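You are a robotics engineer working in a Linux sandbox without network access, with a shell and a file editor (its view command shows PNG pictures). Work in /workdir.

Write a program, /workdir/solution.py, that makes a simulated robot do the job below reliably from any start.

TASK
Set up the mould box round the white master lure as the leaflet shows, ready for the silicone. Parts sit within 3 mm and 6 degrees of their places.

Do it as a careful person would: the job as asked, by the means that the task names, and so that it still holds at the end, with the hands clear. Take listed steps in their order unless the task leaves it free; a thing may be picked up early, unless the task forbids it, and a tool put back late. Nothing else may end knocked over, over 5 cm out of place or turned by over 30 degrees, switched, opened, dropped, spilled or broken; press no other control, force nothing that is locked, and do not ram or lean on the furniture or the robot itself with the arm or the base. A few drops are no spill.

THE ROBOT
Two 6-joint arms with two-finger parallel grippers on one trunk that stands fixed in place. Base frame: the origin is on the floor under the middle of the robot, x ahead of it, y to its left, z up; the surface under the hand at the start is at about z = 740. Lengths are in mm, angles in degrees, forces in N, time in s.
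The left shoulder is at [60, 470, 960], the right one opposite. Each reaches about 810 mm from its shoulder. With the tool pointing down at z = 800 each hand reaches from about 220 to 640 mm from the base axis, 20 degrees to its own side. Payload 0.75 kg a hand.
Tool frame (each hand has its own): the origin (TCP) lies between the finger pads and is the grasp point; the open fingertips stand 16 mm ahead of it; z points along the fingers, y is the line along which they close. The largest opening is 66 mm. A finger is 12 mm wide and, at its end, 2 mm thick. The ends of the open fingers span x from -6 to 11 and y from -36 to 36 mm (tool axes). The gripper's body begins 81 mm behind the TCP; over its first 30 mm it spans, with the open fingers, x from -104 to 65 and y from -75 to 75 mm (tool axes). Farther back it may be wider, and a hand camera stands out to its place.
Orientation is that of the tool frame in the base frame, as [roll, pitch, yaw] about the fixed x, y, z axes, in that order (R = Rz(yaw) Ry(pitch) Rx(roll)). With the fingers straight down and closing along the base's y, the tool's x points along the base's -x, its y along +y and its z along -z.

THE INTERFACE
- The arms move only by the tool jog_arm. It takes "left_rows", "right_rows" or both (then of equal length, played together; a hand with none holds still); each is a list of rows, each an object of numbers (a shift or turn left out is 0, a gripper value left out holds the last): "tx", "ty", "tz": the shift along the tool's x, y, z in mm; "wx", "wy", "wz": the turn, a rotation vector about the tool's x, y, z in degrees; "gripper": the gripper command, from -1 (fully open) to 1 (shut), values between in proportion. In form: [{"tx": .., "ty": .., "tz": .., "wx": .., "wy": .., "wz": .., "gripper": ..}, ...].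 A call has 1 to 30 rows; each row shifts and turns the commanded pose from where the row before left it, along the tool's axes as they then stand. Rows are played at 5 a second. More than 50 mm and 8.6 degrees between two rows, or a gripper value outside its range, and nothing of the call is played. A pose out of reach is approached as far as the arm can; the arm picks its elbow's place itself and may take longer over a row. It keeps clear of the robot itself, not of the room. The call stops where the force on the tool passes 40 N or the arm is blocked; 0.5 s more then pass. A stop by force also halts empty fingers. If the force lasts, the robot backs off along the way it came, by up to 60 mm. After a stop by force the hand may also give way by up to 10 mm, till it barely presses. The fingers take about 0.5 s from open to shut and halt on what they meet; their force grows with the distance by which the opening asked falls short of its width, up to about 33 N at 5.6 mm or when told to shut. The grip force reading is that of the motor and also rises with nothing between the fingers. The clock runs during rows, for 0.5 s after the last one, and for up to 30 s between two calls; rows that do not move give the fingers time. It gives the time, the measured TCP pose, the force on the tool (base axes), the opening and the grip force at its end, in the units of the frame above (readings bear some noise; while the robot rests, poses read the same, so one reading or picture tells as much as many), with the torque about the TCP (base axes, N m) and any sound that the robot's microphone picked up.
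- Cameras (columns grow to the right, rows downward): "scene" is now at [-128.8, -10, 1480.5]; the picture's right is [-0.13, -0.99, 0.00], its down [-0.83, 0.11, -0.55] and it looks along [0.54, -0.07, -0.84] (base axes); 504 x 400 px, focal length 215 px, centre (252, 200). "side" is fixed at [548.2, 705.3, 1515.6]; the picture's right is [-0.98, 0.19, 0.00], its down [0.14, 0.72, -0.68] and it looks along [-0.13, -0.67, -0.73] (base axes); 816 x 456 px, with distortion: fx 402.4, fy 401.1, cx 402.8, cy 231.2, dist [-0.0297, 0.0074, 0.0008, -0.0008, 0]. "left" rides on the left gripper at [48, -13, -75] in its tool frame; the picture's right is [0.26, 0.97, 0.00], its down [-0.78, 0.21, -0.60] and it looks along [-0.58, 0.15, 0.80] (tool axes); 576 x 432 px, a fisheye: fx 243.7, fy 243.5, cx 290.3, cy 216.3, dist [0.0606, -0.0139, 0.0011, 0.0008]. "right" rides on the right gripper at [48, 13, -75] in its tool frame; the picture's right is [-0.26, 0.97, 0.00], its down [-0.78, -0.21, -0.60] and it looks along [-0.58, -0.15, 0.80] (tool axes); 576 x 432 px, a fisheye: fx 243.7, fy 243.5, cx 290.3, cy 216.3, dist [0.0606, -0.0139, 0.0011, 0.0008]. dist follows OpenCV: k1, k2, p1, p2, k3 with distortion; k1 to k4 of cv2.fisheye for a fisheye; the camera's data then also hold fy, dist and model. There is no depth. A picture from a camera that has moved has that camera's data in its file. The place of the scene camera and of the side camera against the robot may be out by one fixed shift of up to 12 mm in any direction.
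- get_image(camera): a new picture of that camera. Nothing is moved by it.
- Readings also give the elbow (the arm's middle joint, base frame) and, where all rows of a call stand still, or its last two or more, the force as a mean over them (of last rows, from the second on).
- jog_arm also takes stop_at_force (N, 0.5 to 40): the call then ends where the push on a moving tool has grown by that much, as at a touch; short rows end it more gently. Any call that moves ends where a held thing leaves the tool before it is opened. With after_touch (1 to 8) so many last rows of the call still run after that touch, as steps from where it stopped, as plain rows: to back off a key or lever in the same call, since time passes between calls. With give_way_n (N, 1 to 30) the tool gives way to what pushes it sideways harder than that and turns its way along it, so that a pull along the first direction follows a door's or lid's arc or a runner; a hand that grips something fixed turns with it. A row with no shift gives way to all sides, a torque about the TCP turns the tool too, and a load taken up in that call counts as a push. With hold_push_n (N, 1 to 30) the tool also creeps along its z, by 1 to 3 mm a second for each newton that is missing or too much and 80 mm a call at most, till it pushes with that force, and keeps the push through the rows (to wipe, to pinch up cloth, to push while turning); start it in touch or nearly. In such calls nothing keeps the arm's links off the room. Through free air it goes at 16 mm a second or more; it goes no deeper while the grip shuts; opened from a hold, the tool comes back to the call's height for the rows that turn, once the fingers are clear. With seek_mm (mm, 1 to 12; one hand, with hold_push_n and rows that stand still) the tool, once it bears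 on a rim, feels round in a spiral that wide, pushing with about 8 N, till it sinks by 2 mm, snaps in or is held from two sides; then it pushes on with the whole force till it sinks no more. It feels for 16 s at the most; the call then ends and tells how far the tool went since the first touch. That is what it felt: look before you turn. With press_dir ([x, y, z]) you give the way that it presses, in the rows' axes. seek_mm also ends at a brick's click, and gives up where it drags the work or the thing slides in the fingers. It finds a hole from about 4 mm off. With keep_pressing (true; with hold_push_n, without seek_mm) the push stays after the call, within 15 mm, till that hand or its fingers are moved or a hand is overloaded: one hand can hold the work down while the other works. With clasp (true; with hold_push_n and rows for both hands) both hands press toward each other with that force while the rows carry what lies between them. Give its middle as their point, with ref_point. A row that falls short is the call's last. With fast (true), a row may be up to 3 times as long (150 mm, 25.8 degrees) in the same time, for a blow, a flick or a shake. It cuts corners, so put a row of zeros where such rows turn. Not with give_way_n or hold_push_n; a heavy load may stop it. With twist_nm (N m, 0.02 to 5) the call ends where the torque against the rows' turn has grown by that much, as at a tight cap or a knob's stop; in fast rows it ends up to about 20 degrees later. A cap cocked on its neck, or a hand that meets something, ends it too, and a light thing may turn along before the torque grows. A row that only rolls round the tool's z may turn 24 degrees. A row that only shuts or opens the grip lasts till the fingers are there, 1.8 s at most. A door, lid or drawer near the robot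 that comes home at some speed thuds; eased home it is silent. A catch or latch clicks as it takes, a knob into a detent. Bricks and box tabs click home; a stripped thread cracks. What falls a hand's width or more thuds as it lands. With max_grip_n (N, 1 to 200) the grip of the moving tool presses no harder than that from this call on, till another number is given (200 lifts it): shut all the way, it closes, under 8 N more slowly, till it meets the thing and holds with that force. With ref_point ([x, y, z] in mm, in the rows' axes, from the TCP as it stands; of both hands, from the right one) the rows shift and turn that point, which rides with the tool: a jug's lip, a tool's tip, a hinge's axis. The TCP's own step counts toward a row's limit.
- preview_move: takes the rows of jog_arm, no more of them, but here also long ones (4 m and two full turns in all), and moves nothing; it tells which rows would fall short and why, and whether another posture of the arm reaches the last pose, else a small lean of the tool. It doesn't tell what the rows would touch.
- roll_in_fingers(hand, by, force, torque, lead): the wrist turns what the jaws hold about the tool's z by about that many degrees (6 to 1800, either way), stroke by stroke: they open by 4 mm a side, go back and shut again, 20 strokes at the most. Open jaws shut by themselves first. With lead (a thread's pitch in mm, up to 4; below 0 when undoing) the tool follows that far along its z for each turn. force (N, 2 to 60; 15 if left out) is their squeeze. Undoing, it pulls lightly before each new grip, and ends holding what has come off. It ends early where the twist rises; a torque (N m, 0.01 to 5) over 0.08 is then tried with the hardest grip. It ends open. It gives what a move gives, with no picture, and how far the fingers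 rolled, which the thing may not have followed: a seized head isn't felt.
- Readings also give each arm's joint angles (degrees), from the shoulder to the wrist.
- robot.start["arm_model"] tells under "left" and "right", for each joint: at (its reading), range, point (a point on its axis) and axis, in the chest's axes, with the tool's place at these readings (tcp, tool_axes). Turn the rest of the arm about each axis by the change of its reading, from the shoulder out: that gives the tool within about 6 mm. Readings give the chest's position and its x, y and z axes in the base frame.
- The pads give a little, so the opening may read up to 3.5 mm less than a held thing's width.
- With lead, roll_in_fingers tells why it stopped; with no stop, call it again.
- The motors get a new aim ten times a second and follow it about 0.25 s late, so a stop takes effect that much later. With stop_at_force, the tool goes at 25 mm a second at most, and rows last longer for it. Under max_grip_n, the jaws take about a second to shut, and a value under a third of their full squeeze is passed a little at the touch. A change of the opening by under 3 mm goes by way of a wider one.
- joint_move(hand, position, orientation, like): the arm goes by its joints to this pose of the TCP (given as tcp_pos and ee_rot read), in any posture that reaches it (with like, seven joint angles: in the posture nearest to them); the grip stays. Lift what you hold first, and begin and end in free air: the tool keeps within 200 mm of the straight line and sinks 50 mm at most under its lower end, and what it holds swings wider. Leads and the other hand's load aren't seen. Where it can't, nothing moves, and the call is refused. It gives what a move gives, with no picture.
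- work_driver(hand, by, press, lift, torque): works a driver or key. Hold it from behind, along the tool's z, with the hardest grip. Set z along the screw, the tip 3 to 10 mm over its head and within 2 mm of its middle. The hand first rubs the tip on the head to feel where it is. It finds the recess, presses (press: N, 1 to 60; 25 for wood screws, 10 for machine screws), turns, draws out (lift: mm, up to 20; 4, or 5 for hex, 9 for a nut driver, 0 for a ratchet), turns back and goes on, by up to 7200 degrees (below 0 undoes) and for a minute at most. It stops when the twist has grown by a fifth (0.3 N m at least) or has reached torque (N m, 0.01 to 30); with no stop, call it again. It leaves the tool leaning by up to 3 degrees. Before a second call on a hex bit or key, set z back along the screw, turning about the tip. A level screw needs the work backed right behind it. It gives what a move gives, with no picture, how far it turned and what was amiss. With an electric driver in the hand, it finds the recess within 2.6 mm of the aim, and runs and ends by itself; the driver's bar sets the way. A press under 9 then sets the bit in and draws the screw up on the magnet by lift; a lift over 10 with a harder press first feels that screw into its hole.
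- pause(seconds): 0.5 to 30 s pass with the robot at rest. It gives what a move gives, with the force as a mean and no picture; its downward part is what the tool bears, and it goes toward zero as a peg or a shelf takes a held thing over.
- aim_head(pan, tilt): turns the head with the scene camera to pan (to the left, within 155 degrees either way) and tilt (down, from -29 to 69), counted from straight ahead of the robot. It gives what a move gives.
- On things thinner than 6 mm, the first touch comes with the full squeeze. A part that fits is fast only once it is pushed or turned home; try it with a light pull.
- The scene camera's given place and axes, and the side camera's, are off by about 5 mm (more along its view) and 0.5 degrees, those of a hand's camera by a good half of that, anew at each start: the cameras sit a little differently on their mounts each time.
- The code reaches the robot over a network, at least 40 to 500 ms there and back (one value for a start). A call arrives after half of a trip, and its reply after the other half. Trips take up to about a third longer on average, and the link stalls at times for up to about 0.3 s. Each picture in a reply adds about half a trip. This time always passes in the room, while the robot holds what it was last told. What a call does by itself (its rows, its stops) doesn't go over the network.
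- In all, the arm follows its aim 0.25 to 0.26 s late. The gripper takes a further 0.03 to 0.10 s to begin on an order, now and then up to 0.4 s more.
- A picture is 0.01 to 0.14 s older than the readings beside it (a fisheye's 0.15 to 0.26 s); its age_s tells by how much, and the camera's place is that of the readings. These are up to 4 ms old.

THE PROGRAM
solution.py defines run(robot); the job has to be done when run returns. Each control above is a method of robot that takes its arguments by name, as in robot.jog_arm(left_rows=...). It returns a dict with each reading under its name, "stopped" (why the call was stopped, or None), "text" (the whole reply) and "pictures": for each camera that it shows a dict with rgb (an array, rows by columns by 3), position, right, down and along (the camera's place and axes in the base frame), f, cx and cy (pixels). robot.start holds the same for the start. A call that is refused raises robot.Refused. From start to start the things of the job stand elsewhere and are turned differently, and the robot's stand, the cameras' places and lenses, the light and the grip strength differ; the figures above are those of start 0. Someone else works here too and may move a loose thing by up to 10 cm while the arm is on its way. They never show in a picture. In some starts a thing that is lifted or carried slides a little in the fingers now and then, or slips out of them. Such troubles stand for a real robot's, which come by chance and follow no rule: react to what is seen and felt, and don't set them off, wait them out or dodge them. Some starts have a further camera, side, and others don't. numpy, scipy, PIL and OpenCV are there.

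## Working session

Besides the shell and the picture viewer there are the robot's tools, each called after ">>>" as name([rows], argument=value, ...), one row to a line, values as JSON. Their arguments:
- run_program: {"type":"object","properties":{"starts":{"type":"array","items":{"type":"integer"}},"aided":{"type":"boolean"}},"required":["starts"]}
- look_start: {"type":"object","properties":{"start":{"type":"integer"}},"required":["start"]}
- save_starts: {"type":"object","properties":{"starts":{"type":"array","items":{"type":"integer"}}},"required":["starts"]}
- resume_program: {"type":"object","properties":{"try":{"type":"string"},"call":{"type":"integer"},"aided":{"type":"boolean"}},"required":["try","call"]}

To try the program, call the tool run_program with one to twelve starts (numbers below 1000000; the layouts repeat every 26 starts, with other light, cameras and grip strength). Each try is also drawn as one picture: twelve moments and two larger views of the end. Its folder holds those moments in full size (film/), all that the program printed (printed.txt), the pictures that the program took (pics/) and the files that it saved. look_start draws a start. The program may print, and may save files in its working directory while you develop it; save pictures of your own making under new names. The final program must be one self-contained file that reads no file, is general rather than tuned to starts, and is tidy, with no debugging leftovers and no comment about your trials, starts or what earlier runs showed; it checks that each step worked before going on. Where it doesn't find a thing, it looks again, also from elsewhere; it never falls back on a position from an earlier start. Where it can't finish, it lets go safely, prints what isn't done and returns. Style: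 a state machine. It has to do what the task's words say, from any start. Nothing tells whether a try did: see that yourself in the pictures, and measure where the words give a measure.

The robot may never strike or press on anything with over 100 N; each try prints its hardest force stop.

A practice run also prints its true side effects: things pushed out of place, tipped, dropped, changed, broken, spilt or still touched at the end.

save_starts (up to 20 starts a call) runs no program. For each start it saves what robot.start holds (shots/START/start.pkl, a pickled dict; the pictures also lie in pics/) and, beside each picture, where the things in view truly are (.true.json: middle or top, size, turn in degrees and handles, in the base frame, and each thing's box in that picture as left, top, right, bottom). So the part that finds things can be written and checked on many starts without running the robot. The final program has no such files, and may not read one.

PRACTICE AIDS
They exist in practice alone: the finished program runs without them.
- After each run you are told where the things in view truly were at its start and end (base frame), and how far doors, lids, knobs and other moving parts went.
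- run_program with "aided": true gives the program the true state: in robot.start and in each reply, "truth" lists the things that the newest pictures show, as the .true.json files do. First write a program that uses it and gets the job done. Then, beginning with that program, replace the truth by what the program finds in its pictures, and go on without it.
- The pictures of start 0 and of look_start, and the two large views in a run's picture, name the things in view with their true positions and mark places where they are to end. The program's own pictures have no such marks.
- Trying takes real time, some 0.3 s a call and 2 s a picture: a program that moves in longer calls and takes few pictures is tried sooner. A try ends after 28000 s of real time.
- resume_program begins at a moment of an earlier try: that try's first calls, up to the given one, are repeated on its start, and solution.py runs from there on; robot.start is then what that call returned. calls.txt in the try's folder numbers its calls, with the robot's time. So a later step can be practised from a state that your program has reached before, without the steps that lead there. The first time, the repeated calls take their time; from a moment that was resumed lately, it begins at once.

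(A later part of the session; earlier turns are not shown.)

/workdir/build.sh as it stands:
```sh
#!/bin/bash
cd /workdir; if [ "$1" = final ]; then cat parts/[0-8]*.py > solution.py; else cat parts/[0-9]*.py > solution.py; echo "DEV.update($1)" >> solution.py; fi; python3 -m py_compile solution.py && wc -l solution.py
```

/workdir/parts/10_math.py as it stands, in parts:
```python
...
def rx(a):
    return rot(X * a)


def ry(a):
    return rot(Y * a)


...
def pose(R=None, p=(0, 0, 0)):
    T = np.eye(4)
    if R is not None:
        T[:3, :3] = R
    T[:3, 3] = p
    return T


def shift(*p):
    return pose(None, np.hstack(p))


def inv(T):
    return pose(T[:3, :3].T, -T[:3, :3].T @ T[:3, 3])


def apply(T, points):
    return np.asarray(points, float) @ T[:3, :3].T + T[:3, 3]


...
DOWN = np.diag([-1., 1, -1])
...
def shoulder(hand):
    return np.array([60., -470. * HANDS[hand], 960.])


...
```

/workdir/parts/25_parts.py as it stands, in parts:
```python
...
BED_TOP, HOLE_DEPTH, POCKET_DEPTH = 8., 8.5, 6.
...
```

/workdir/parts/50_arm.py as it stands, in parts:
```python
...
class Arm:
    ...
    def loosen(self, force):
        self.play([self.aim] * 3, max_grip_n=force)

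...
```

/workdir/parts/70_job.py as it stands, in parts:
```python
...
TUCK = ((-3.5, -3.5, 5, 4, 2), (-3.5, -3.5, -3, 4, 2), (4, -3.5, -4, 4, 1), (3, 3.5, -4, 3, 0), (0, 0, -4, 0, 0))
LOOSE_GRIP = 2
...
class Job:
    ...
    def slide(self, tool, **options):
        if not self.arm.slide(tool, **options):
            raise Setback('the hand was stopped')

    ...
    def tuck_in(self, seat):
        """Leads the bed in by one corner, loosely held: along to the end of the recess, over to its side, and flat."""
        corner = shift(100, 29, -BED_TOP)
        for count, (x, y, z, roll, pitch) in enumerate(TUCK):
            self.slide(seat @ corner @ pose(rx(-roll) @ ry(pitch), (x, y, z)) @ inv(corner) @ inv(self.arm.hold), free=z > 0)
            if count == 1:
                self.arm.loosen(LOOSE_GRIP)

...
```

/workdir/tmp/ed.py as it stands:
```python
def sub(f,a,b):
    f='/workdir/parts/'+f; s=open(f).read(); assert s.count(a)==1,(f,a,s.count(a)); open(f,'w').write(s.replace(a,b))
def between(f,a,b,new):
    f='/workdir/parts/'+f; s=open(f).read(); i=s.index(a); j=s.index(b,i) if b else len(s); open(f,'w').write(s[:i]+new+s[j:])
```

```bash
cd /workdir
python3 - <<'E'
import sys; sys.path.insert(0,'/workdir/tmp')
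from ed import *
between('70_job.py',"TUCK = ","LOOSE_GRIP","TUCK = ((-3.5, -3.5, 5, 4, 2), (-3.5, -3.5, -3, 4, 2), (3.5, -3.5, -5, 4, 1), (3.5, 3, -5, 3, 0), (3, 3, -5, 0, 0))\n")
between('70_job.py',"    def tuck_in","    def let_go",'''    def tuck_in(self, seat):
        """Leads the bed in by its far corner, loosely held: along to the end of the recess, over to its side, and flat."""
        along, across, _ = -np.sign(apply(inv(seat), shoulder(self.arm.hand)))
        corner = shift(100 * along, 29 * across, -BED_TOP)
        for count, (x, y, z, roll, pitch) in enumerate(TUCK):
            T = seat @ corner @ pose(rx(-roll * across) @ ry(pitch * along), (x * along, y * across, z)) @ inv(corner)
            self.slide(T @ inv(self.arm.hold), free=z > 0)
            if count == 1:
                self.arm.loosen(LOOSE_GRIP)

''')
E
./build.sh "limit=1300"
```

```text
2015 solution.py
```

>>> run_program(starts=[13,17,1,22,11,16,18,24], aided=true)

```text
start 13: the program ran to its end; ended at 795 s after 477 calls; force stops 0; side effects: none; picture: runs/015_start13/film.png
truly, at the start (base frame, mm): mould plate middle [470.0, -71.0, 751.0], turned -81.0 degrees; parting bed middle [315.0, -90.0, 748.0], turned 101.0 degrees; master lure middle [729.0, 350.0, 749.0], turned 50.0 degrees; sprue wedge middle [500.0, 163.0, 759.0], turned -88.0 degrees; brass key peg middle [450.0, 285.0, 759.0], turned 167.0 degrees; brass key peg middle [626.0, -35.0, 750.0], turned 30.0 degrees; brass key peg middle [346.0, 157.0, 759.0], turned -115.0 degrees; brass key peg middle [607.0, -124.0, 750.0], turned 101.0 degrees; grooved corner post middle [269.0, -419.0, 771.0], turned -74.0 degrees; grooved corner post middle [628.0, -183.0, 750.0], turned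 -40.0 degrees; grooved corner post middle [440.0, -515.0, 771.0], turned -117.0 degrees; grooved corner post middle [340.0, -456.0, 780.0], turned -134.0 degrees; long mould wall middle [577.0, -352.0, 777.0], turned -89.0 degrees; long mould wall middle [512.0, -354.0, 777.0], turned -89.0 degrees; short mould wall middle [446.0, -300.0, 777.0], turned -89.0 degrees; short mould wall middle [448.0, -410.0, 777.0], turned -89.0 degrees
truly, at the end (base frame, mm): mould plate middle [472.0, -70.0, 751.0], turned -80.0 degrees; parting bed middle [473.0, -70.0, 768.0], turned 100.0 degrees; master lure middle [471.0, -80.0, 777.0], turned 99.0 degrees; sprue wedge middle [459.0, 12.0, 780.0], turned 99.0 degrees; brass key peg middle [443.0, -8.0, 778.0], turned -171.0 degrees; brass key peg middle [481.0, -3.0, 778.0], turned -60.0 degrees; brass key peg middle [468.0, -151.0, 778.0], turned 139.0 degrees; grooved corner post middle [423.0, 26.0, 782.0], turned 100.0 degrees; grooved corner post middle [487.0, 37.0, 782.0], turned 101.0 degrees; grooved corner post middle [522.0, -166.0, 782.0], turned -80.0 degrees; grooved corner post middle [458.0, -177.0, 782.0], turned -171.0 degrees; long mould wall middle [440.0, -75.0, 788.0], turned -80.0 degrees; long mould wall middle [504.0, -64.0, 788.0], turned 100.0 degrees; short mould wall middle [455.0, 31.0, 788.0], turned -170.0 degrees; short mould wall middle [490.0, -172.0, 788.0], turned -170.0 degrees; wall board middle [462.0, -355.0, 751.0], turned -89.0 degrees
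placed 15 clock 795.2 real 1108 cpu 70 pics 124 MB 365

start 17: the program ran to its end; ended at 1304 s after 696 calls; force stops 0; side effects: none; picture: runs/015_start17/film.png
truly, at the start (base frame, mm): mould plate middle [439.0, -3.0, 751.0], turned 154.0 degrees; parting bed middle [368.0, 267.0, 757.0], turned -90.0 degrees; master lure middle [714.0, 309.0, 749.0], turned -80.0 degrees; sprue wedge middle [571.0, 134.0, 750.0], turned -167.0 degrees; brass key peg middle [314.0, 204.0, 759.0], turned 132.0 degrees; brass key peg middle [431.0, 205.0, 759.0], turned -107.0 degrees; brass key peg middle [449.0, 379.0, 759.0], turned 68.0 degrees; brass key peg middle [560.0, 413.0, 750.0], turned -130.0 degrees; grooved corner post middle [470.0, -355.0, 780.0], turned -127.0 degrees; grooved corner post middle [613.0, -342.0, 771.0], turned 84.0 degrees; grooved corner post middle [574.0, -204.0, 753.0], turned 0.0 degrees; grooved corner post middle [329.0, -280.0, 780.0], turned 163.0 degrees; long mould wall middle [568.0, -363.0, 777.0], turned -90.0 degrees; long mould wall middle [503.0, -363.0, 777.0], turned -90.0 degrees; short mould wall middle [438.0, -308.0, 777.0], turned -90.0 degrees; short mould wall middle [438.0, -418.0, 777.0], turned -90.0 degrees
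truly, at the end (base frame, mm): mould plate middle [439.0, -3.0, 751.0], turned 154.0 degrees; parting bed middle [439.0, -3.0, 768.0], turned 154.0 degrees; master lure middle [443.0, -7.0, 777.0], turned 154.0 degrees; sprue wedge middle [365.0, 34.0, 780.0], turned 154.0 degrees; brass key peg middle [519.0, -21.0, 778.0], turned 97.0 degrees; brass key peg middle [389.0, 43.0, 778.0], turned -132.0 degrees; brass key peg middle [372.0, 9.0, 778.0], turned 17.0 degrees; brass key peg middle [502.0, -54.0, 778.0], turned 109.0 degrees; grooved corner post middle [518.0, -76.0, 782.0], turned -116.0 degrees; grooved corner post middle [361.0, 71.0, 782.0], turned 154.0 degrees; grooved corner post middle [545.0, -19.0, 782.0], turned 153.0 degrees; grooved corner post middle [333.0, 14.0, 782.0], turned 153.0 degrees; long mould wall middle [439.0, -101.0, 742.0], turned -26.0 degrees; long mould wall middle [503.0, -363.0, 777.0], turned -90.0 degrees; short mould wall middle [438.0, -308.0, 777.0], turned -90.0 degrees; short mould wall middle [438.0, -418.0, 777.0], turned -90.0 degrees
SEAT: the peg would not go into its place
GRASP: the post was not gripped
GRASP: the post was not gripped
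SEAT: the long wall would not go into its place
GRASP: the long wall was not gripped
GRASP: the long wall was not gripped
GRASP: the long wall was not gripped
GRASP: the long wall was not gripped
placed 11 clock 1304.1 real 1843 cpu 101 pics 173 MB 367

start 1: the program ran to its end; ended at 1300 s after 741 calls; force stops 0; side effects: none; picture: runs/015_start1/film.png
truly, at the start (base frame, mm): mould plate middle [462.0, -120.0, 751.0], turned 92.0 degrees; parting bed middle [401.0, 276.0, 757.0], turned -100.0 degrees; master lure middle [718.0, 251.0, 749.0], turned 121.0 degrees; sprue wedge middle [449.0, 51.0, 750.0], turned -168.0 degrees; brass key peg middle [628.0, 366.0, 750.0], turned 6.0 degrees; brass key peg middle [530.0, 133.0, 759.0], turned 0.0 degrees; brass key peg middle [368.0, 354.0, 759.0], turned -96.0 degrees; brass key peg middle [457.0, 298.0, 759.0], turned -75.0 degrees; grooved corner post middle [459.0, -323.0, 780.0], turned -26.0 degrees; grooved corner post middle [386.0, -252.0, 753.0], turned 180.0 degrees; grooved corner post middle [633.0, -216.0, 771.0], turned -31.0 degrees; grooved corner post middle [498.0, -565.0, 750.0], turned 178.0 degrees; long mould wall middle [618.0, -413.0, 777.0], turned -90.0 degrees; long mould wall middle [553.0, -413.0, 777.0], turned -90.0 degrees; short mould wall middle [488.0, -358.0, 777.0], turned -90.0 degrees; short mould wall middle [488.0, -468.0, 777.0], turned -90.0 degrees
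truly, at the end (base frame, mm): mould plate middle [463.0, -121.0, 751.0], turned 92.0 degrees; parting bed middle [462.0, -121.0, 768.0], turned -88.0 degrees; master lure middle [464.0, -113.0, 777.0], turned -87.0 degrees; sprue wedge middle [466.0, -204.0, 780.0], turned -88.0 degrees; brass key peg middle [446.0, -188.0, 778.0], turned -12.0 degrees; brass key peg middle [441.0, -42.0, 778.0], turned 16.0 degrees; brass key peg middle [479.0, -42.0, 778.0], turned 2.0 degrees; brass key peg middle [484.0, -187.0, 778.0], turned -138.0 degrees; grooved corner post middle [498.0, -223.0, 782.0], turned -89.0 degrees; grooved corner post middle [492.0, -16.0, 782.0], turned 2.0 degrees; grooved corner post middle [433.0, -224.0, 782.0], turned 92.0 degrees; grooved corner post middle [428.0, -18.0, 782.0], turned 93.0 degrees; long mould wall middle [495.0, -120.0, 788.0], turned -89.0 degrees; long mould wall middle [430.0, -122.0, 788.0], turned -88.0 degrees; short mould wall middle [489.0, -358.0, 777.0], turned -90.0 degrees; short mould wall middle [459.0, -17.0, 788.0], turned 2.0 degrees
CHECK: the bed does not sit in its place
SEAT: the peg would not go into its place
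GRASP: the post was not gripped
GRASP: the post was not gripped
GRASP: the post was not gripped
GRASP: the post was not gripped
GRASP: the post was not gripped
placed 14 clock 1300.3 real 1872 cpu 103 pics 186 MB 373

start 22: the program ran to its end; ended at 1301 s after 714 calls; force stops 0; side effects: none; picture: runs/015_start22/film.png
truly, at the start (base frame, mm): mould plate middle [538.0, -122.0, 751.0], turned -82.0 degrees; parting bed middle [407.0, 273.0, 756.0], turned 90.0 degrees; master lure middle [677.0, 335.0, 749.0], turned 179.0 degrees; sprue wedge middle [575.0, 339.0, 754.0], turned 66.0 degrees; brass key peg middle [744.0, 224.0, 750.0], turned -150.0 degrees; brass key peg middle [413.0, 7.0, 750.0], turned 67.0 degrees; brass key peg middle [532.0, 255.0, 759.0], turned -179.0 degrees; brass key peg middle [532.0, 103.0, 759.0], turned 96.0 degrees; grooved corner post middle [751.0, -320.0, 750.0], turned 84.0 degrees; grooved corner post middle [652.0, -114.0, 771.0], turned -82.0 degrees; grooved corner post middle [515.0, -518.0, 780.0], turned 54.0 degrees; grooved corner post middle [435.0, -320.0, 780.0], turned 24.0 degrees; long mould wall middle [675.0, -406.0, 777.0], turned -87.0 degrees; long mould wall middle [611.0, -410.0, 777.0], turned -87.0 degrees; short mould wall middle [543.0, -358.0, 777.0], turned -87.0 degrees; short mould wall middle [549.0, -468.0, 777.0], turned -87.0 degrees
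truly, at the end (base frame, mm): mould plate middle [538.0, -122.0, 751.0], turned -82.0 degrees; parting bed middle [539.0, -123.0, 768.0], turned -82.0 degrees; master lure middle [541.0, -114.0, 777.0], turned -82.0 degrees; sprue wedge middle [551.0, -206.0, 780.0], turned -82.0 degrees; brass key peg middle [399.0, -121.0, 745.0], turned -156.0 degrees; brass key peg middle [567.0, -185.0, 778.0], turned 42.0 degrees; brass key peg middle [509.0, -48.0, 778.0], turned -17.0 degrees; brass key peg middle [547.0, -42.0, 778.0], turned -50.0 degrees; grooved corner post middle [751.0, -320.0, 750.0], turned 84.0 degrees; grooved corner post middle [652.0, -114.0, 771.0], turned -82.0 degrees; grooved corner post middle [515.0, -518.0, 780.0], turned 54.0 degrees; grooved corner post middle [435.0, -320.0, 780.0], turned 24.0 degrees; long mould wall middle [675.0, -406.0, 777.0], turned -87.0 degrees; long mould wall middle [611.0, -410.0, 777.0], turned -87.0 degrees; short mould wall middle [543.0, -358.0, 777.0], turned -87.0 degrees; short mould wall middle [549.0, -468.0, 777.0], turned -87.0 degrees
The wedge is not where it was.
The wedge is not where it was.
SEAT: the hand was stopped
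SEAT: the hand was stopped
SEAT: the hand was stopped
SEAT: the hand was stopped
SEAT: the hand was stopped
GRASP: the peg was not gripped
GRASP: the peg was not gripped
GRASP: the peg was not gripped
GRASP: the peg was not gripped
GRASP: the peg was not gripped
GRASP: the peg was not gripped
GRASP: the peg was not gripped
GRASP: the peg was not gripped
GRASP: the peg was not gripped
GRASP: the peg was not gripped
placed 6 clock 1301.1 real 1662 cpu 122 pics 187 MB 368

start 11: the program ran to its end; ended at 1302 s after 690 calls; force stops 0; side effects: none; picture: runs/015_start11/film.png
truly, at the start (base frame, mm): mould plate middle [514.0, -61.0, 751.0], turned -95.0 degrees; parting bed middle [665.0, 291.0, 753.0], turned 55.0 degrees; master lure middle [468.0, 307.0, 758.0], turned -91.0 degrees; sprue wedge middle [357.0, 102.0, 750.0], turned 138.0 degrees; brass key peg middle [558.0, 404.0, 744.0], turned -1.0 degrees; brass key peg middle [377.0, 43.0, 750.0], turned 135.0 degrees; brass key peg middle [307.0, 99.0, 750.0], turned 31.0 degrees; brass key peg middle [583.0, 155.0, 759.0], turned -88.0 degrees; grooved corner post middle [359.0, -124.0, 771.0], turned 10.0 degrees; grooved corner post middle [353.0, -171.0, 771.0], turned 153.0 degrees; grooved corner post middle [654.0, -444.0, 750.0], turned -11.0 degrees; grooved corner post middle [546.0, -456.0, 780.0], turned -170.0 degrees; long mould wall middle [568.0, -392.0, 777.0], turned -82.0 degrees; long mould wall middle [503.0, -401.0, 777.0], turned -82.0 degrees; short mould wall middle [431.0, -356.0, 777.0], turned -82.0 degrees; short mould wall middle [447.0, -465.0, 777.0], turned -82.0 degrees
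truly, at the end (base frame, mm): mould plate middle [516.0, -61.0, 751.0], turned -95.0 degrees; parting bed middle [516.0, -61.0, 768.0], turned 85.0 degrees; master lure middle [515.0, -67.0, 777.0], turned 85.0 degrees; sprue wedge middle [523.0, 22.0, 780.0], turned 84.0 degrees; brass key peg middle [536.0, 290.0, 753.0], turned 79.0 degrees; brass key peg middle [377.0, 43.0, 750.0], turned 135.0 degrees; brass key peg middle [307.0, 99.0, 750.0], turned 31.0 degrees; brass key peg middle [541.0, 4.0, 778.0], turned -90.0 degrees; grooved corner post middle [359.0, -124.0, 771.0], turned 10.0 degrees; grooved corner post middle [353.0, -171.0, 771.0], turned 153.0 degrees; grooved corner post middle [654.0, -444.0, 750.0], turned -11.0 degrees; grooved corner post middle [546.0, -456.0, 780.0], turned -170.0 degrees; long mould wall middle [568.0, -392.0, 777.0], turned -82.0 degrees; long mould wall middle [503.0, -401.0, 777.0], turned -82.0 degrees; short mould wall middle [431.0, -356.0, 777.0], turned -82.0 degrees; short mould wall middle [447.0, -465.0, 777.0], turned -82.0 degrees
CHECK: the bed does not sit in its place
SEAT: the hand was stopped
CARRY: the arm was stopped on its way
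SEAT: the wedge would not go into its place
SEAT: the wedge would not go into its place
SEAT: the hand was stopped
GRASP: the peg was not gripped
GRASP: the peg was not gripped
GRASP: the peg was not gripped
GRASP: the peg was not gripped
GRASP: the peg was not gripped
placed 4 clock 1301.8 real 1811 cpu 124 pics 180 MB 367

start 16: the program ran to its end; ended at 1302 s after 670 calls; force stops 0; side effects: none; picture: runs/015_start16/film.png
truly, at the start (base frame, mm): mould plate middle [467.0, -28.0, 751.0], turned -90.0 degrees; parting bed middle [355.0, 269.0, 757.0], turned 60.0 degrees; master lure middle [349.0, 40.0, 749.0], turned -82.0 degrees; sprue wedge middle [741.0, 356.0, 750.0], turned -34.0 degrees; brass key peg middle [550.0, 68.0, 750.0], turned 79.0 degrees; brass key peg middle [567.0, 399.0, 759.0], turned -105.0 degrees; brass key peg middle [424.0, 406.0, 744.0], turned -170.0 degrees; brass key peg middle [299.0, 65.0, 750.0], turned -104.0 degrees; grooved corner post middle [272.0, -67.0, 771.0], turned -138.0 degrees; grooved corner post middle [325.0, -173.0, 771.0], turned -15.0 degrees; grooved corner post middle [431.0, -287.0, 780.0], turned -46.0 degrees; grooved corner post middle [688.0, -435.0, 750.0], turned -117.0 degrees; long mould wall middle [599.0, -387.0, 777.0], turned -89.0 degrees; long mould wall middle [534.0, -389.0, 777.0], turned -89.0 degrees; short mould wall middle [468.0, -335.0, 777.0], turned -89.0 degrees; short mould wall middle [470.0, -445.0, 777.0], turned -89.0 degrees
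truly, at the end (base frame, mm): mould plate middle [467.0, -27.0, 751.0], turned -90.0 degrees; parting bed middle [466.0, -28.0, 768.0], turned -90.0 degrees; master lure middle [468.0, -19.0, 777.0], turned -91.0 degrees; sprue wedge middle [467.0, -112.0, 780.0], turned -90.0 degrees; brass key peg middle [448.0, -94.0, 778.0], turned 15.0 degrees; brass key peg middle [448.0, 51.0, 778.0], turned -116.0 degrees; brass key peg middle [486.0, 51.0, 778.0], turned 69.0 degrees; brass key peg middle [485.0, -94.0, 778.0], turned -124.0 degrees; grooved corner post middle [500.0, 76.0, 782.0], turned 180.0 degrees; grooved corner post middle [435.0, 76.0, 782.0], turned 179.0 degrees; grooved corner post middle [435.0, -130.0, 782.0], turned -90.0 degrees; grooved corner post middle [498.0, -131.0, 782.0], turned 180.0 degrees; long mould wall middle [499.0, -26.0, 788.0], turned 89.0 degrees; long mould wall middle [305.0, -69.0, 742.0], turned -127.0 degrees; short mould wall middle [468.0, -335.0, 777.0], turned -89.0 degrees; short mould wall middle [470.0, -445.0, 777.0], turned -89.0 degrees
SEAT: the long wall would not go into its place
The long wall is not where it was.
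CHOOSE: no way was found to move the long wall
A long wall was not found.
placed 12 clock 1301.9 real 1766 cpu 118 pics 172 MB 367

start 18: the program ran to its end; ended at 1301 s after 595 calls; force stops 0; side effects: none; picture: runs/015_start18/film.png
truly, at the start (base frame, mm): mould plate middle [530.0, -31.0, 751.0], turned -105.0 degrees; parting bed middle [358.0, 302.0, 757.0], turned -89.0 degrees; master lure middle [339.0, 30.0, 749.0], turned -83.0 degrees; sprue wedge middle [692.0, 257.0, 750.0], turned -127.0 degrees; brass key peg middle [617.0, 331.0, 750.0], turned -152.0 degrees; brass key peg middle [276.0, 298.0, 744.0], turned -90.0 degrees; brass key peg middle [420.0, 302.0, 759.0], turned -54.0 degrees; brass key peg middle [465.0, 381.0, 759.0], turned -158.0 degrees; grooved corner post middle [527.0, -226.0, 771.0], turned -82.0 degrees; grooved corner post middle [413.0, -509.0, 771.0], turned -179.0 degrees; grooved corner post middle [322.0, -500.0, 771.0], turned 80.0 degrees; grooved corner post middle [653.0, -383.0, 750.0], turned 105.0 degrees; long mould wall middle [568.0, -363.0, 777.0], turned -90.0 degrees; long mould wall middle [503.0, -363.0, 777.0], turned -90.0 degrees; short mould wall middle [438.0, -308.0, 777.0], turned -90.0 degrees; short mould wall middle [438.0, -418.0, 777.0], turned -90.0 degrees
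truly, at the end (base frame, mm): mould plate middle [530.0, -31.0, 751.0], turned -105.0 degrees; parting bed middle [531.0, -30.0, 768.0], turned -105.0 degrees; master lure middle [534.0, -23.0, 777.0], turned -104.0 degrees; sprue wedge middle [509.0, -111.0, 780.0], turned -105.0 degrees; brass key peg middle [533.0, 51.0, 778.0], turned -175.0 degrees; brass key peg middle [532.0, -99.0, 778.0], turned 135.0 degrees; brass key peg middle [569.0, 40.0, 778.0], turned 176.0 degrees; brass key peg middle [496.0, -89.0, 778.0], turned -123.0 degrees; grooved corner post middle [534.0, -138.0, 782.0], turned -15.0 degrees; grooved corner post middle [473.0, -122.0, 782.0], turned -105.0 degrees; grooved corner post middle [292.0, -505.0, 750.0], turned -91.0 degrees; grooved corner post middle [588.0, 61.0, 782.0], turned -15.0 degrees; long mould wall middle [568.0, -363.0, 777.0], turned -90.0 degrees; long mould wall middle [503.0, -363.0, 777.0], turned -90.0 degrees; short mould wall middle [438.0, -308.0, 777.0], turned -90.0 degrees; short mould wall middle [438.0, -418.0, 777.0], turned -90.0 degrees
SET_DOWN: the hand was stopped
SEAT: the hand was stopped
SEAT: the hand was stopped
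SEAT: the hand was stopped
GRASP: the hand was stopped
CHOOSE: no way was found to move the post
placed 10 clock 1300.7 real 1732 cpu 179 pics 159 MB 367

start 24: the program ran to its end; ended at 1304 s after 676 calls; force stops 0; side effects: none; picture: runs/015_start24/film.png
truly, at the start (base frame, mm): mould plate middle [552.0, -60.0, 751.0], turned 57.0 degrees; parting bed middle [442.0, 382.0, 757.0], turned -93.0 degrees; master lure middle [527.0, 328.0, 758.0], turned -88.0 degrees; sprue wedge middle [385.0, 10.0, 750.0], turned 61.0 degrees; brass key peg middle [576.0, 364.0, 759.0], turned 156.0 degrees; brass key peg middle [376.0, 123.0, 750.0], turned 112.0 degrees; brass key peg middle [578.0, 333.0, 759.0], turned 67.0 degrees; brass key peg middle [370.0, 54.0, 750.0], turned -83.0 degrees; grooved corner post middle [373.0, -72.0, 771.0], turned -36.0 degrees; grooved corner post middle [367.0, -509.0, 750.0], turned 174.0 degrees; grooved corner post middle [729.0, -291.0, 750.0], turned 105.0 degrees; grooved corner post middle [387.0, -377.0, 780.0], turned 145.0 degrees; long mould wall middle [637.0, -359.0, 777.0], turned -92.0 degrees; long mould wall middle [572.0, -356.0, 777.0], turned -92.0 degrees; short mould wall middle [509.0, -299.0, 777.0], turned -92.0 degrees; short mould wall middle [505.0, -408.0, 777.0], turned -92.0 degrees
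truly, at the end (base frame, mm): mould plate middle [552.0, -60.0, 751.0], turned 57.0 degrees; parting bed middle [552.0, -60.0, 768.0], turned 57.0 degrees; master lure middle [547.0, -66.0, 777.0], turned 57.0 degrees; sprue wedge middle [598.0, 11.0, 780.0], turned 57.0 degrees; brass key peg middle [604.0, -14.0, 778.0], turned 77.0 degrees; brass key peg middle [526.0, -136.0, 778.0], turned -10.0 degrees; brass key peg middle [571.0, 6.0, 778.0], turned -19.0 degrees; brass key peg middle [494.0, -116.0, 778.0], turned -136.0 degrees; grooved corner post middle [580.0, 44.0, 782.0], turned -33.0 degrees; grooved corner post middle [524.0, -164.0, 782.0], turned 57.0 degrees; grooved corner post middle [635.0, 10.0, 782.0], turned -123.0 degrees; grooved corner post middle [470.0, -129.0, 782.0], turned -123.0 degrees; long mould wall middle [580.0, -76.0, 788.0], turned -123.0 degrees; long mould wall middle [525.0, -42.0, 788.0], turned -123.0 degrees; short mould wall middle [498.0, -147.0, 788.0], turned 147.0 degrees; short mould wall middle [417.0, -84.0, 742.0], turned -119.0 degrees
SEAT: the peg would not go into its place
CHECK: the short wall did not stay where it was set down
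A short wall was not found.
placed 14 clock 1304.0 real 1758 cpu 113 pics 183 MB 374
```

```bash
cd /workdir; python3 - <<'E'
import sys; sys.path.insert(0,'/workdir/tmp')
for s in (13,17,1,22,11,16,18,24):
    print('==',s)
    for l in open(f'runs/015_start{s}/log.txt'):
        if '!' in l or 'SETBACK' in l: print(l.split('left joints')[0].split('right joints')[0].replace('out of reach, approached as far as the arm can','OOR').rstrip()[:170])
E
```

```text
== 13
== 17
 423.0 c239 SEAT SETBACK the peg would not go into its place p65
 602.9 c337 GRASP SETBACK the post was not gripped p90
 655.1 c359 GRASP SETBACK the post was not gripped p95
1051.4 c595 SEAT SETBACK the long wall would not go into its place p151
1137.5 c629 GRASP SETBACK the long wall was not gripped p159
1173.0 c646 GRASP SETBACK the long wall was not gripped p163
1222.0 c667 GRASP SETBACK the long wall was not gripped p168
1275.8 c688 GRASP SETBACK the long wall was not gripped p172
== 1
 148.0 c66 CHECK SETBACK the bed does not sit in its place p24
 539.3 c298 SEAT SETBACK the peg would not go into its place p78
 863.2 c497 GRASP SETBACK the post was not gripped p129
 913.7 c518 GRASP SETBACK the post was not gripped p133
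 951.0 c536 GRASP SETBACK the post was not gripped p137
 987.0 c553 GRASP SETBACK the post was not gripped p141
1022.6 c571 GRASP SETBACK the post was not gripped p145
== 22
 452.9 c233    ! jog_arm None left hand OOR: row 8 (row 8: joint 2 at its end (1 is at the shoulder); short by 12.0 mm and 1.0 degrees) /
 452.9 c233 SEAT SETBACK the hand was stopped p70
 525.6 c269    ! jog_arm None left hand OOR: row 4 (row 4: joint 2 at its end (1 is at the shoulder); short by 12.0 mm and 1.0 degrees) /
 525.6 c269 SEAT SETBACK the hand was stopped p79
 620.8 c325    ! jog_arm None left hand OOR: row 7 (row 7: joint 2 at its end (1 is at the shoulder); short by 12.0 mm and 1.0 degrees) /
 620.8 c325 SEAT SETBACK the hand was stopped p93
 683.7 c356    ! jog_arm None left hand OOR: row 5 (row 5: joint 2 at its end (1 is at the shoulder); short by 4.0 mm and 2.0 degrees) /
 683.7 c356 SEAT SETBACK the hand was stopped p101
 790.7 c417    ! jog_arm None left hand OOR: row 7 (row 7: joint 2 at its end (1 is at the shoulder); short by 12.0 mm and 1.0 degrees) /
 790.7 c417 SEAT SETBACK the hand was stopped p116
 993.8 c544 GRASP SETBACK the peg was not gripped p148
1021.7 c561 GRASP SETBACK the peg was not gripped p152
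1050.2 c578 GRASP SETBACK the peg was not gripped p156
1091.1 c597 GRASP SETBACK the peg was not gripped p160
1119.5 c614 GRASP SETBACK the peg was not gripped p164
1150.0 c631 GRASP SETBACK the peg was not gripped p168
1183.5 c649 GRASP SETBACK the peg was not gripped p172
1214.7 c666 GRASP SETBACK the peg was not gripped p176
1245.3 c683 GRASP SETBACK the peg was not gripped p180
1272.7 c700 GRASP SETBACK the peg was not gripped p184
== 11
 218.6 c107 CHECK SETBACK the bed does not sit in its place p33
 386.5 c200    ! jog_arm stopped in row 6 (left hand): the held thing left the tool; the commanded pose is now the measured one
 386.5 c200 SEAT SETBACK the hand was stopped p57
 475.4 c234    ! jog_arm None right hand OOR: row 16 (row 16: the arm would meet the robot's body; short by 5.0 mm and 0.0 degrees) /
 475.4 c234 CARRY SETBACK the arm was stopped on its way p66
 618.6 c325 SEAT SETBACK the wedge would not go into its place p90
 765.9 c417 SEAT SETBACK the wedge would not go into its place p113
 972.7 c535    ! jog_arm None left hand OOR: row 2 (row 2: joint 2 at its end (1 is at the shoulder); short by 6.0 mm and 0.0 degrees) /
 972.7 c535 SEAT SETBACK the hand was stopped p141
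1090.0 c595 GRASP SETBACK the peg was not gripped p158
1145.3 c619 GRASP SETBACK the peg was not gripped p164
1194.2 c640 GRASP SETBACK the peg was not gripped p169
1232.1 c659 GRASP SETBACK the peg was not gripped p173
1281.2 c682 GRASP SETBACK the peg was not gripped p179
== 16
 888.5 c521 SEAT SETBACK the long wall would not go into its place p129
1125.7 c618 CHOOSE SETBACK no way was found to move the long wall p154
== 18
 241.2 c121    ! jog_arm None left hand OOR: row 2 (row 2: the arm would meet the robot's body; short by 7.0 mm and 0.0 degrees) /
 241.2 c121 SET_DOWN SETBACK the hand was stopped p38
 566.7 c260    ! jog_arm None left hand OOR: row 4 (row 4: joint 2 at its end (1 is at the shoulder); short by 12.0 mm and 1.0 degrees) /
 566.7 c260 SEAT SETBACK the hand was stopped p75
 638.4 c293    ! jog_arm None left hand OOR: row 5 (row 5: joint 2 at its end (1 is at the shoulder); short by 5.0 mm and 2.0 degrees) /
 638.4 c293 SEAT SETBACK the hand was stopped p83
 709.2 c325    ! jog_arm None left hand OOR: row 5 (row 5: joint 2 at its end (1 is at the shoulder); short by 4.0 mm and 1.0 degrees) /
 709.2 c325 SEAT SETBACK the hand was stopped p91
1000.5 c481    ! jog_arm stopped in row 7 (right hand): the held thing left the tool; the commanded pose is now the measured one
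1000.5 c481 GRASP SETBACK the hand was stopped p128
1283.0 c590 CHOOSE SETBACK no way was found to move the post p159
== 24
 464.9 c251 SEAT SETBACK the peg would not go into its place p73
1058.2 c583 CHECK SETBACK the short wall did not stay where it was set down p155
```

```bash
cd /workdir; wc -l parts/*; cat build.sh; ls runs | tail -30
```

```text
   164 parts/10_math.py
   154 parts/20_shapes.py
    99 parts/25_parts.py
   171 parts/30_vision.py
   183 parts/40_scene.py
   157 parts/50_arm.py
    73 parts/55_calibration.py
   233 parts/57_finder.py
   234 parts/60_planner.py
   456 parts/70_job.py
    90 parts/90_dev.py
  2014 total
#!/bin/bash
cd /workdir; if [ "$1" = final ]; then cat parts/[0-8]*.py > solution.py; else cat parts/[0-9]*.py > solution.py; echo "DEV.update($1)" >> solution.py; fi; python3 -m py_compile solution.py && wc -l solution.py
011_start8
012_start0
012_start1
012_start2
012_start5
012_start8
013_start0
013_start1
013_start11
013_start12
013_start13
013_start17
013_start22
013_start5
014_start0
014_start1
014_start11
014_start12
014_start13
014_start17
014_start22
014_start5
015_start1
015_start11
015_start13
015_start16
015_start17
015_start18
015_start22
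015_start24
```

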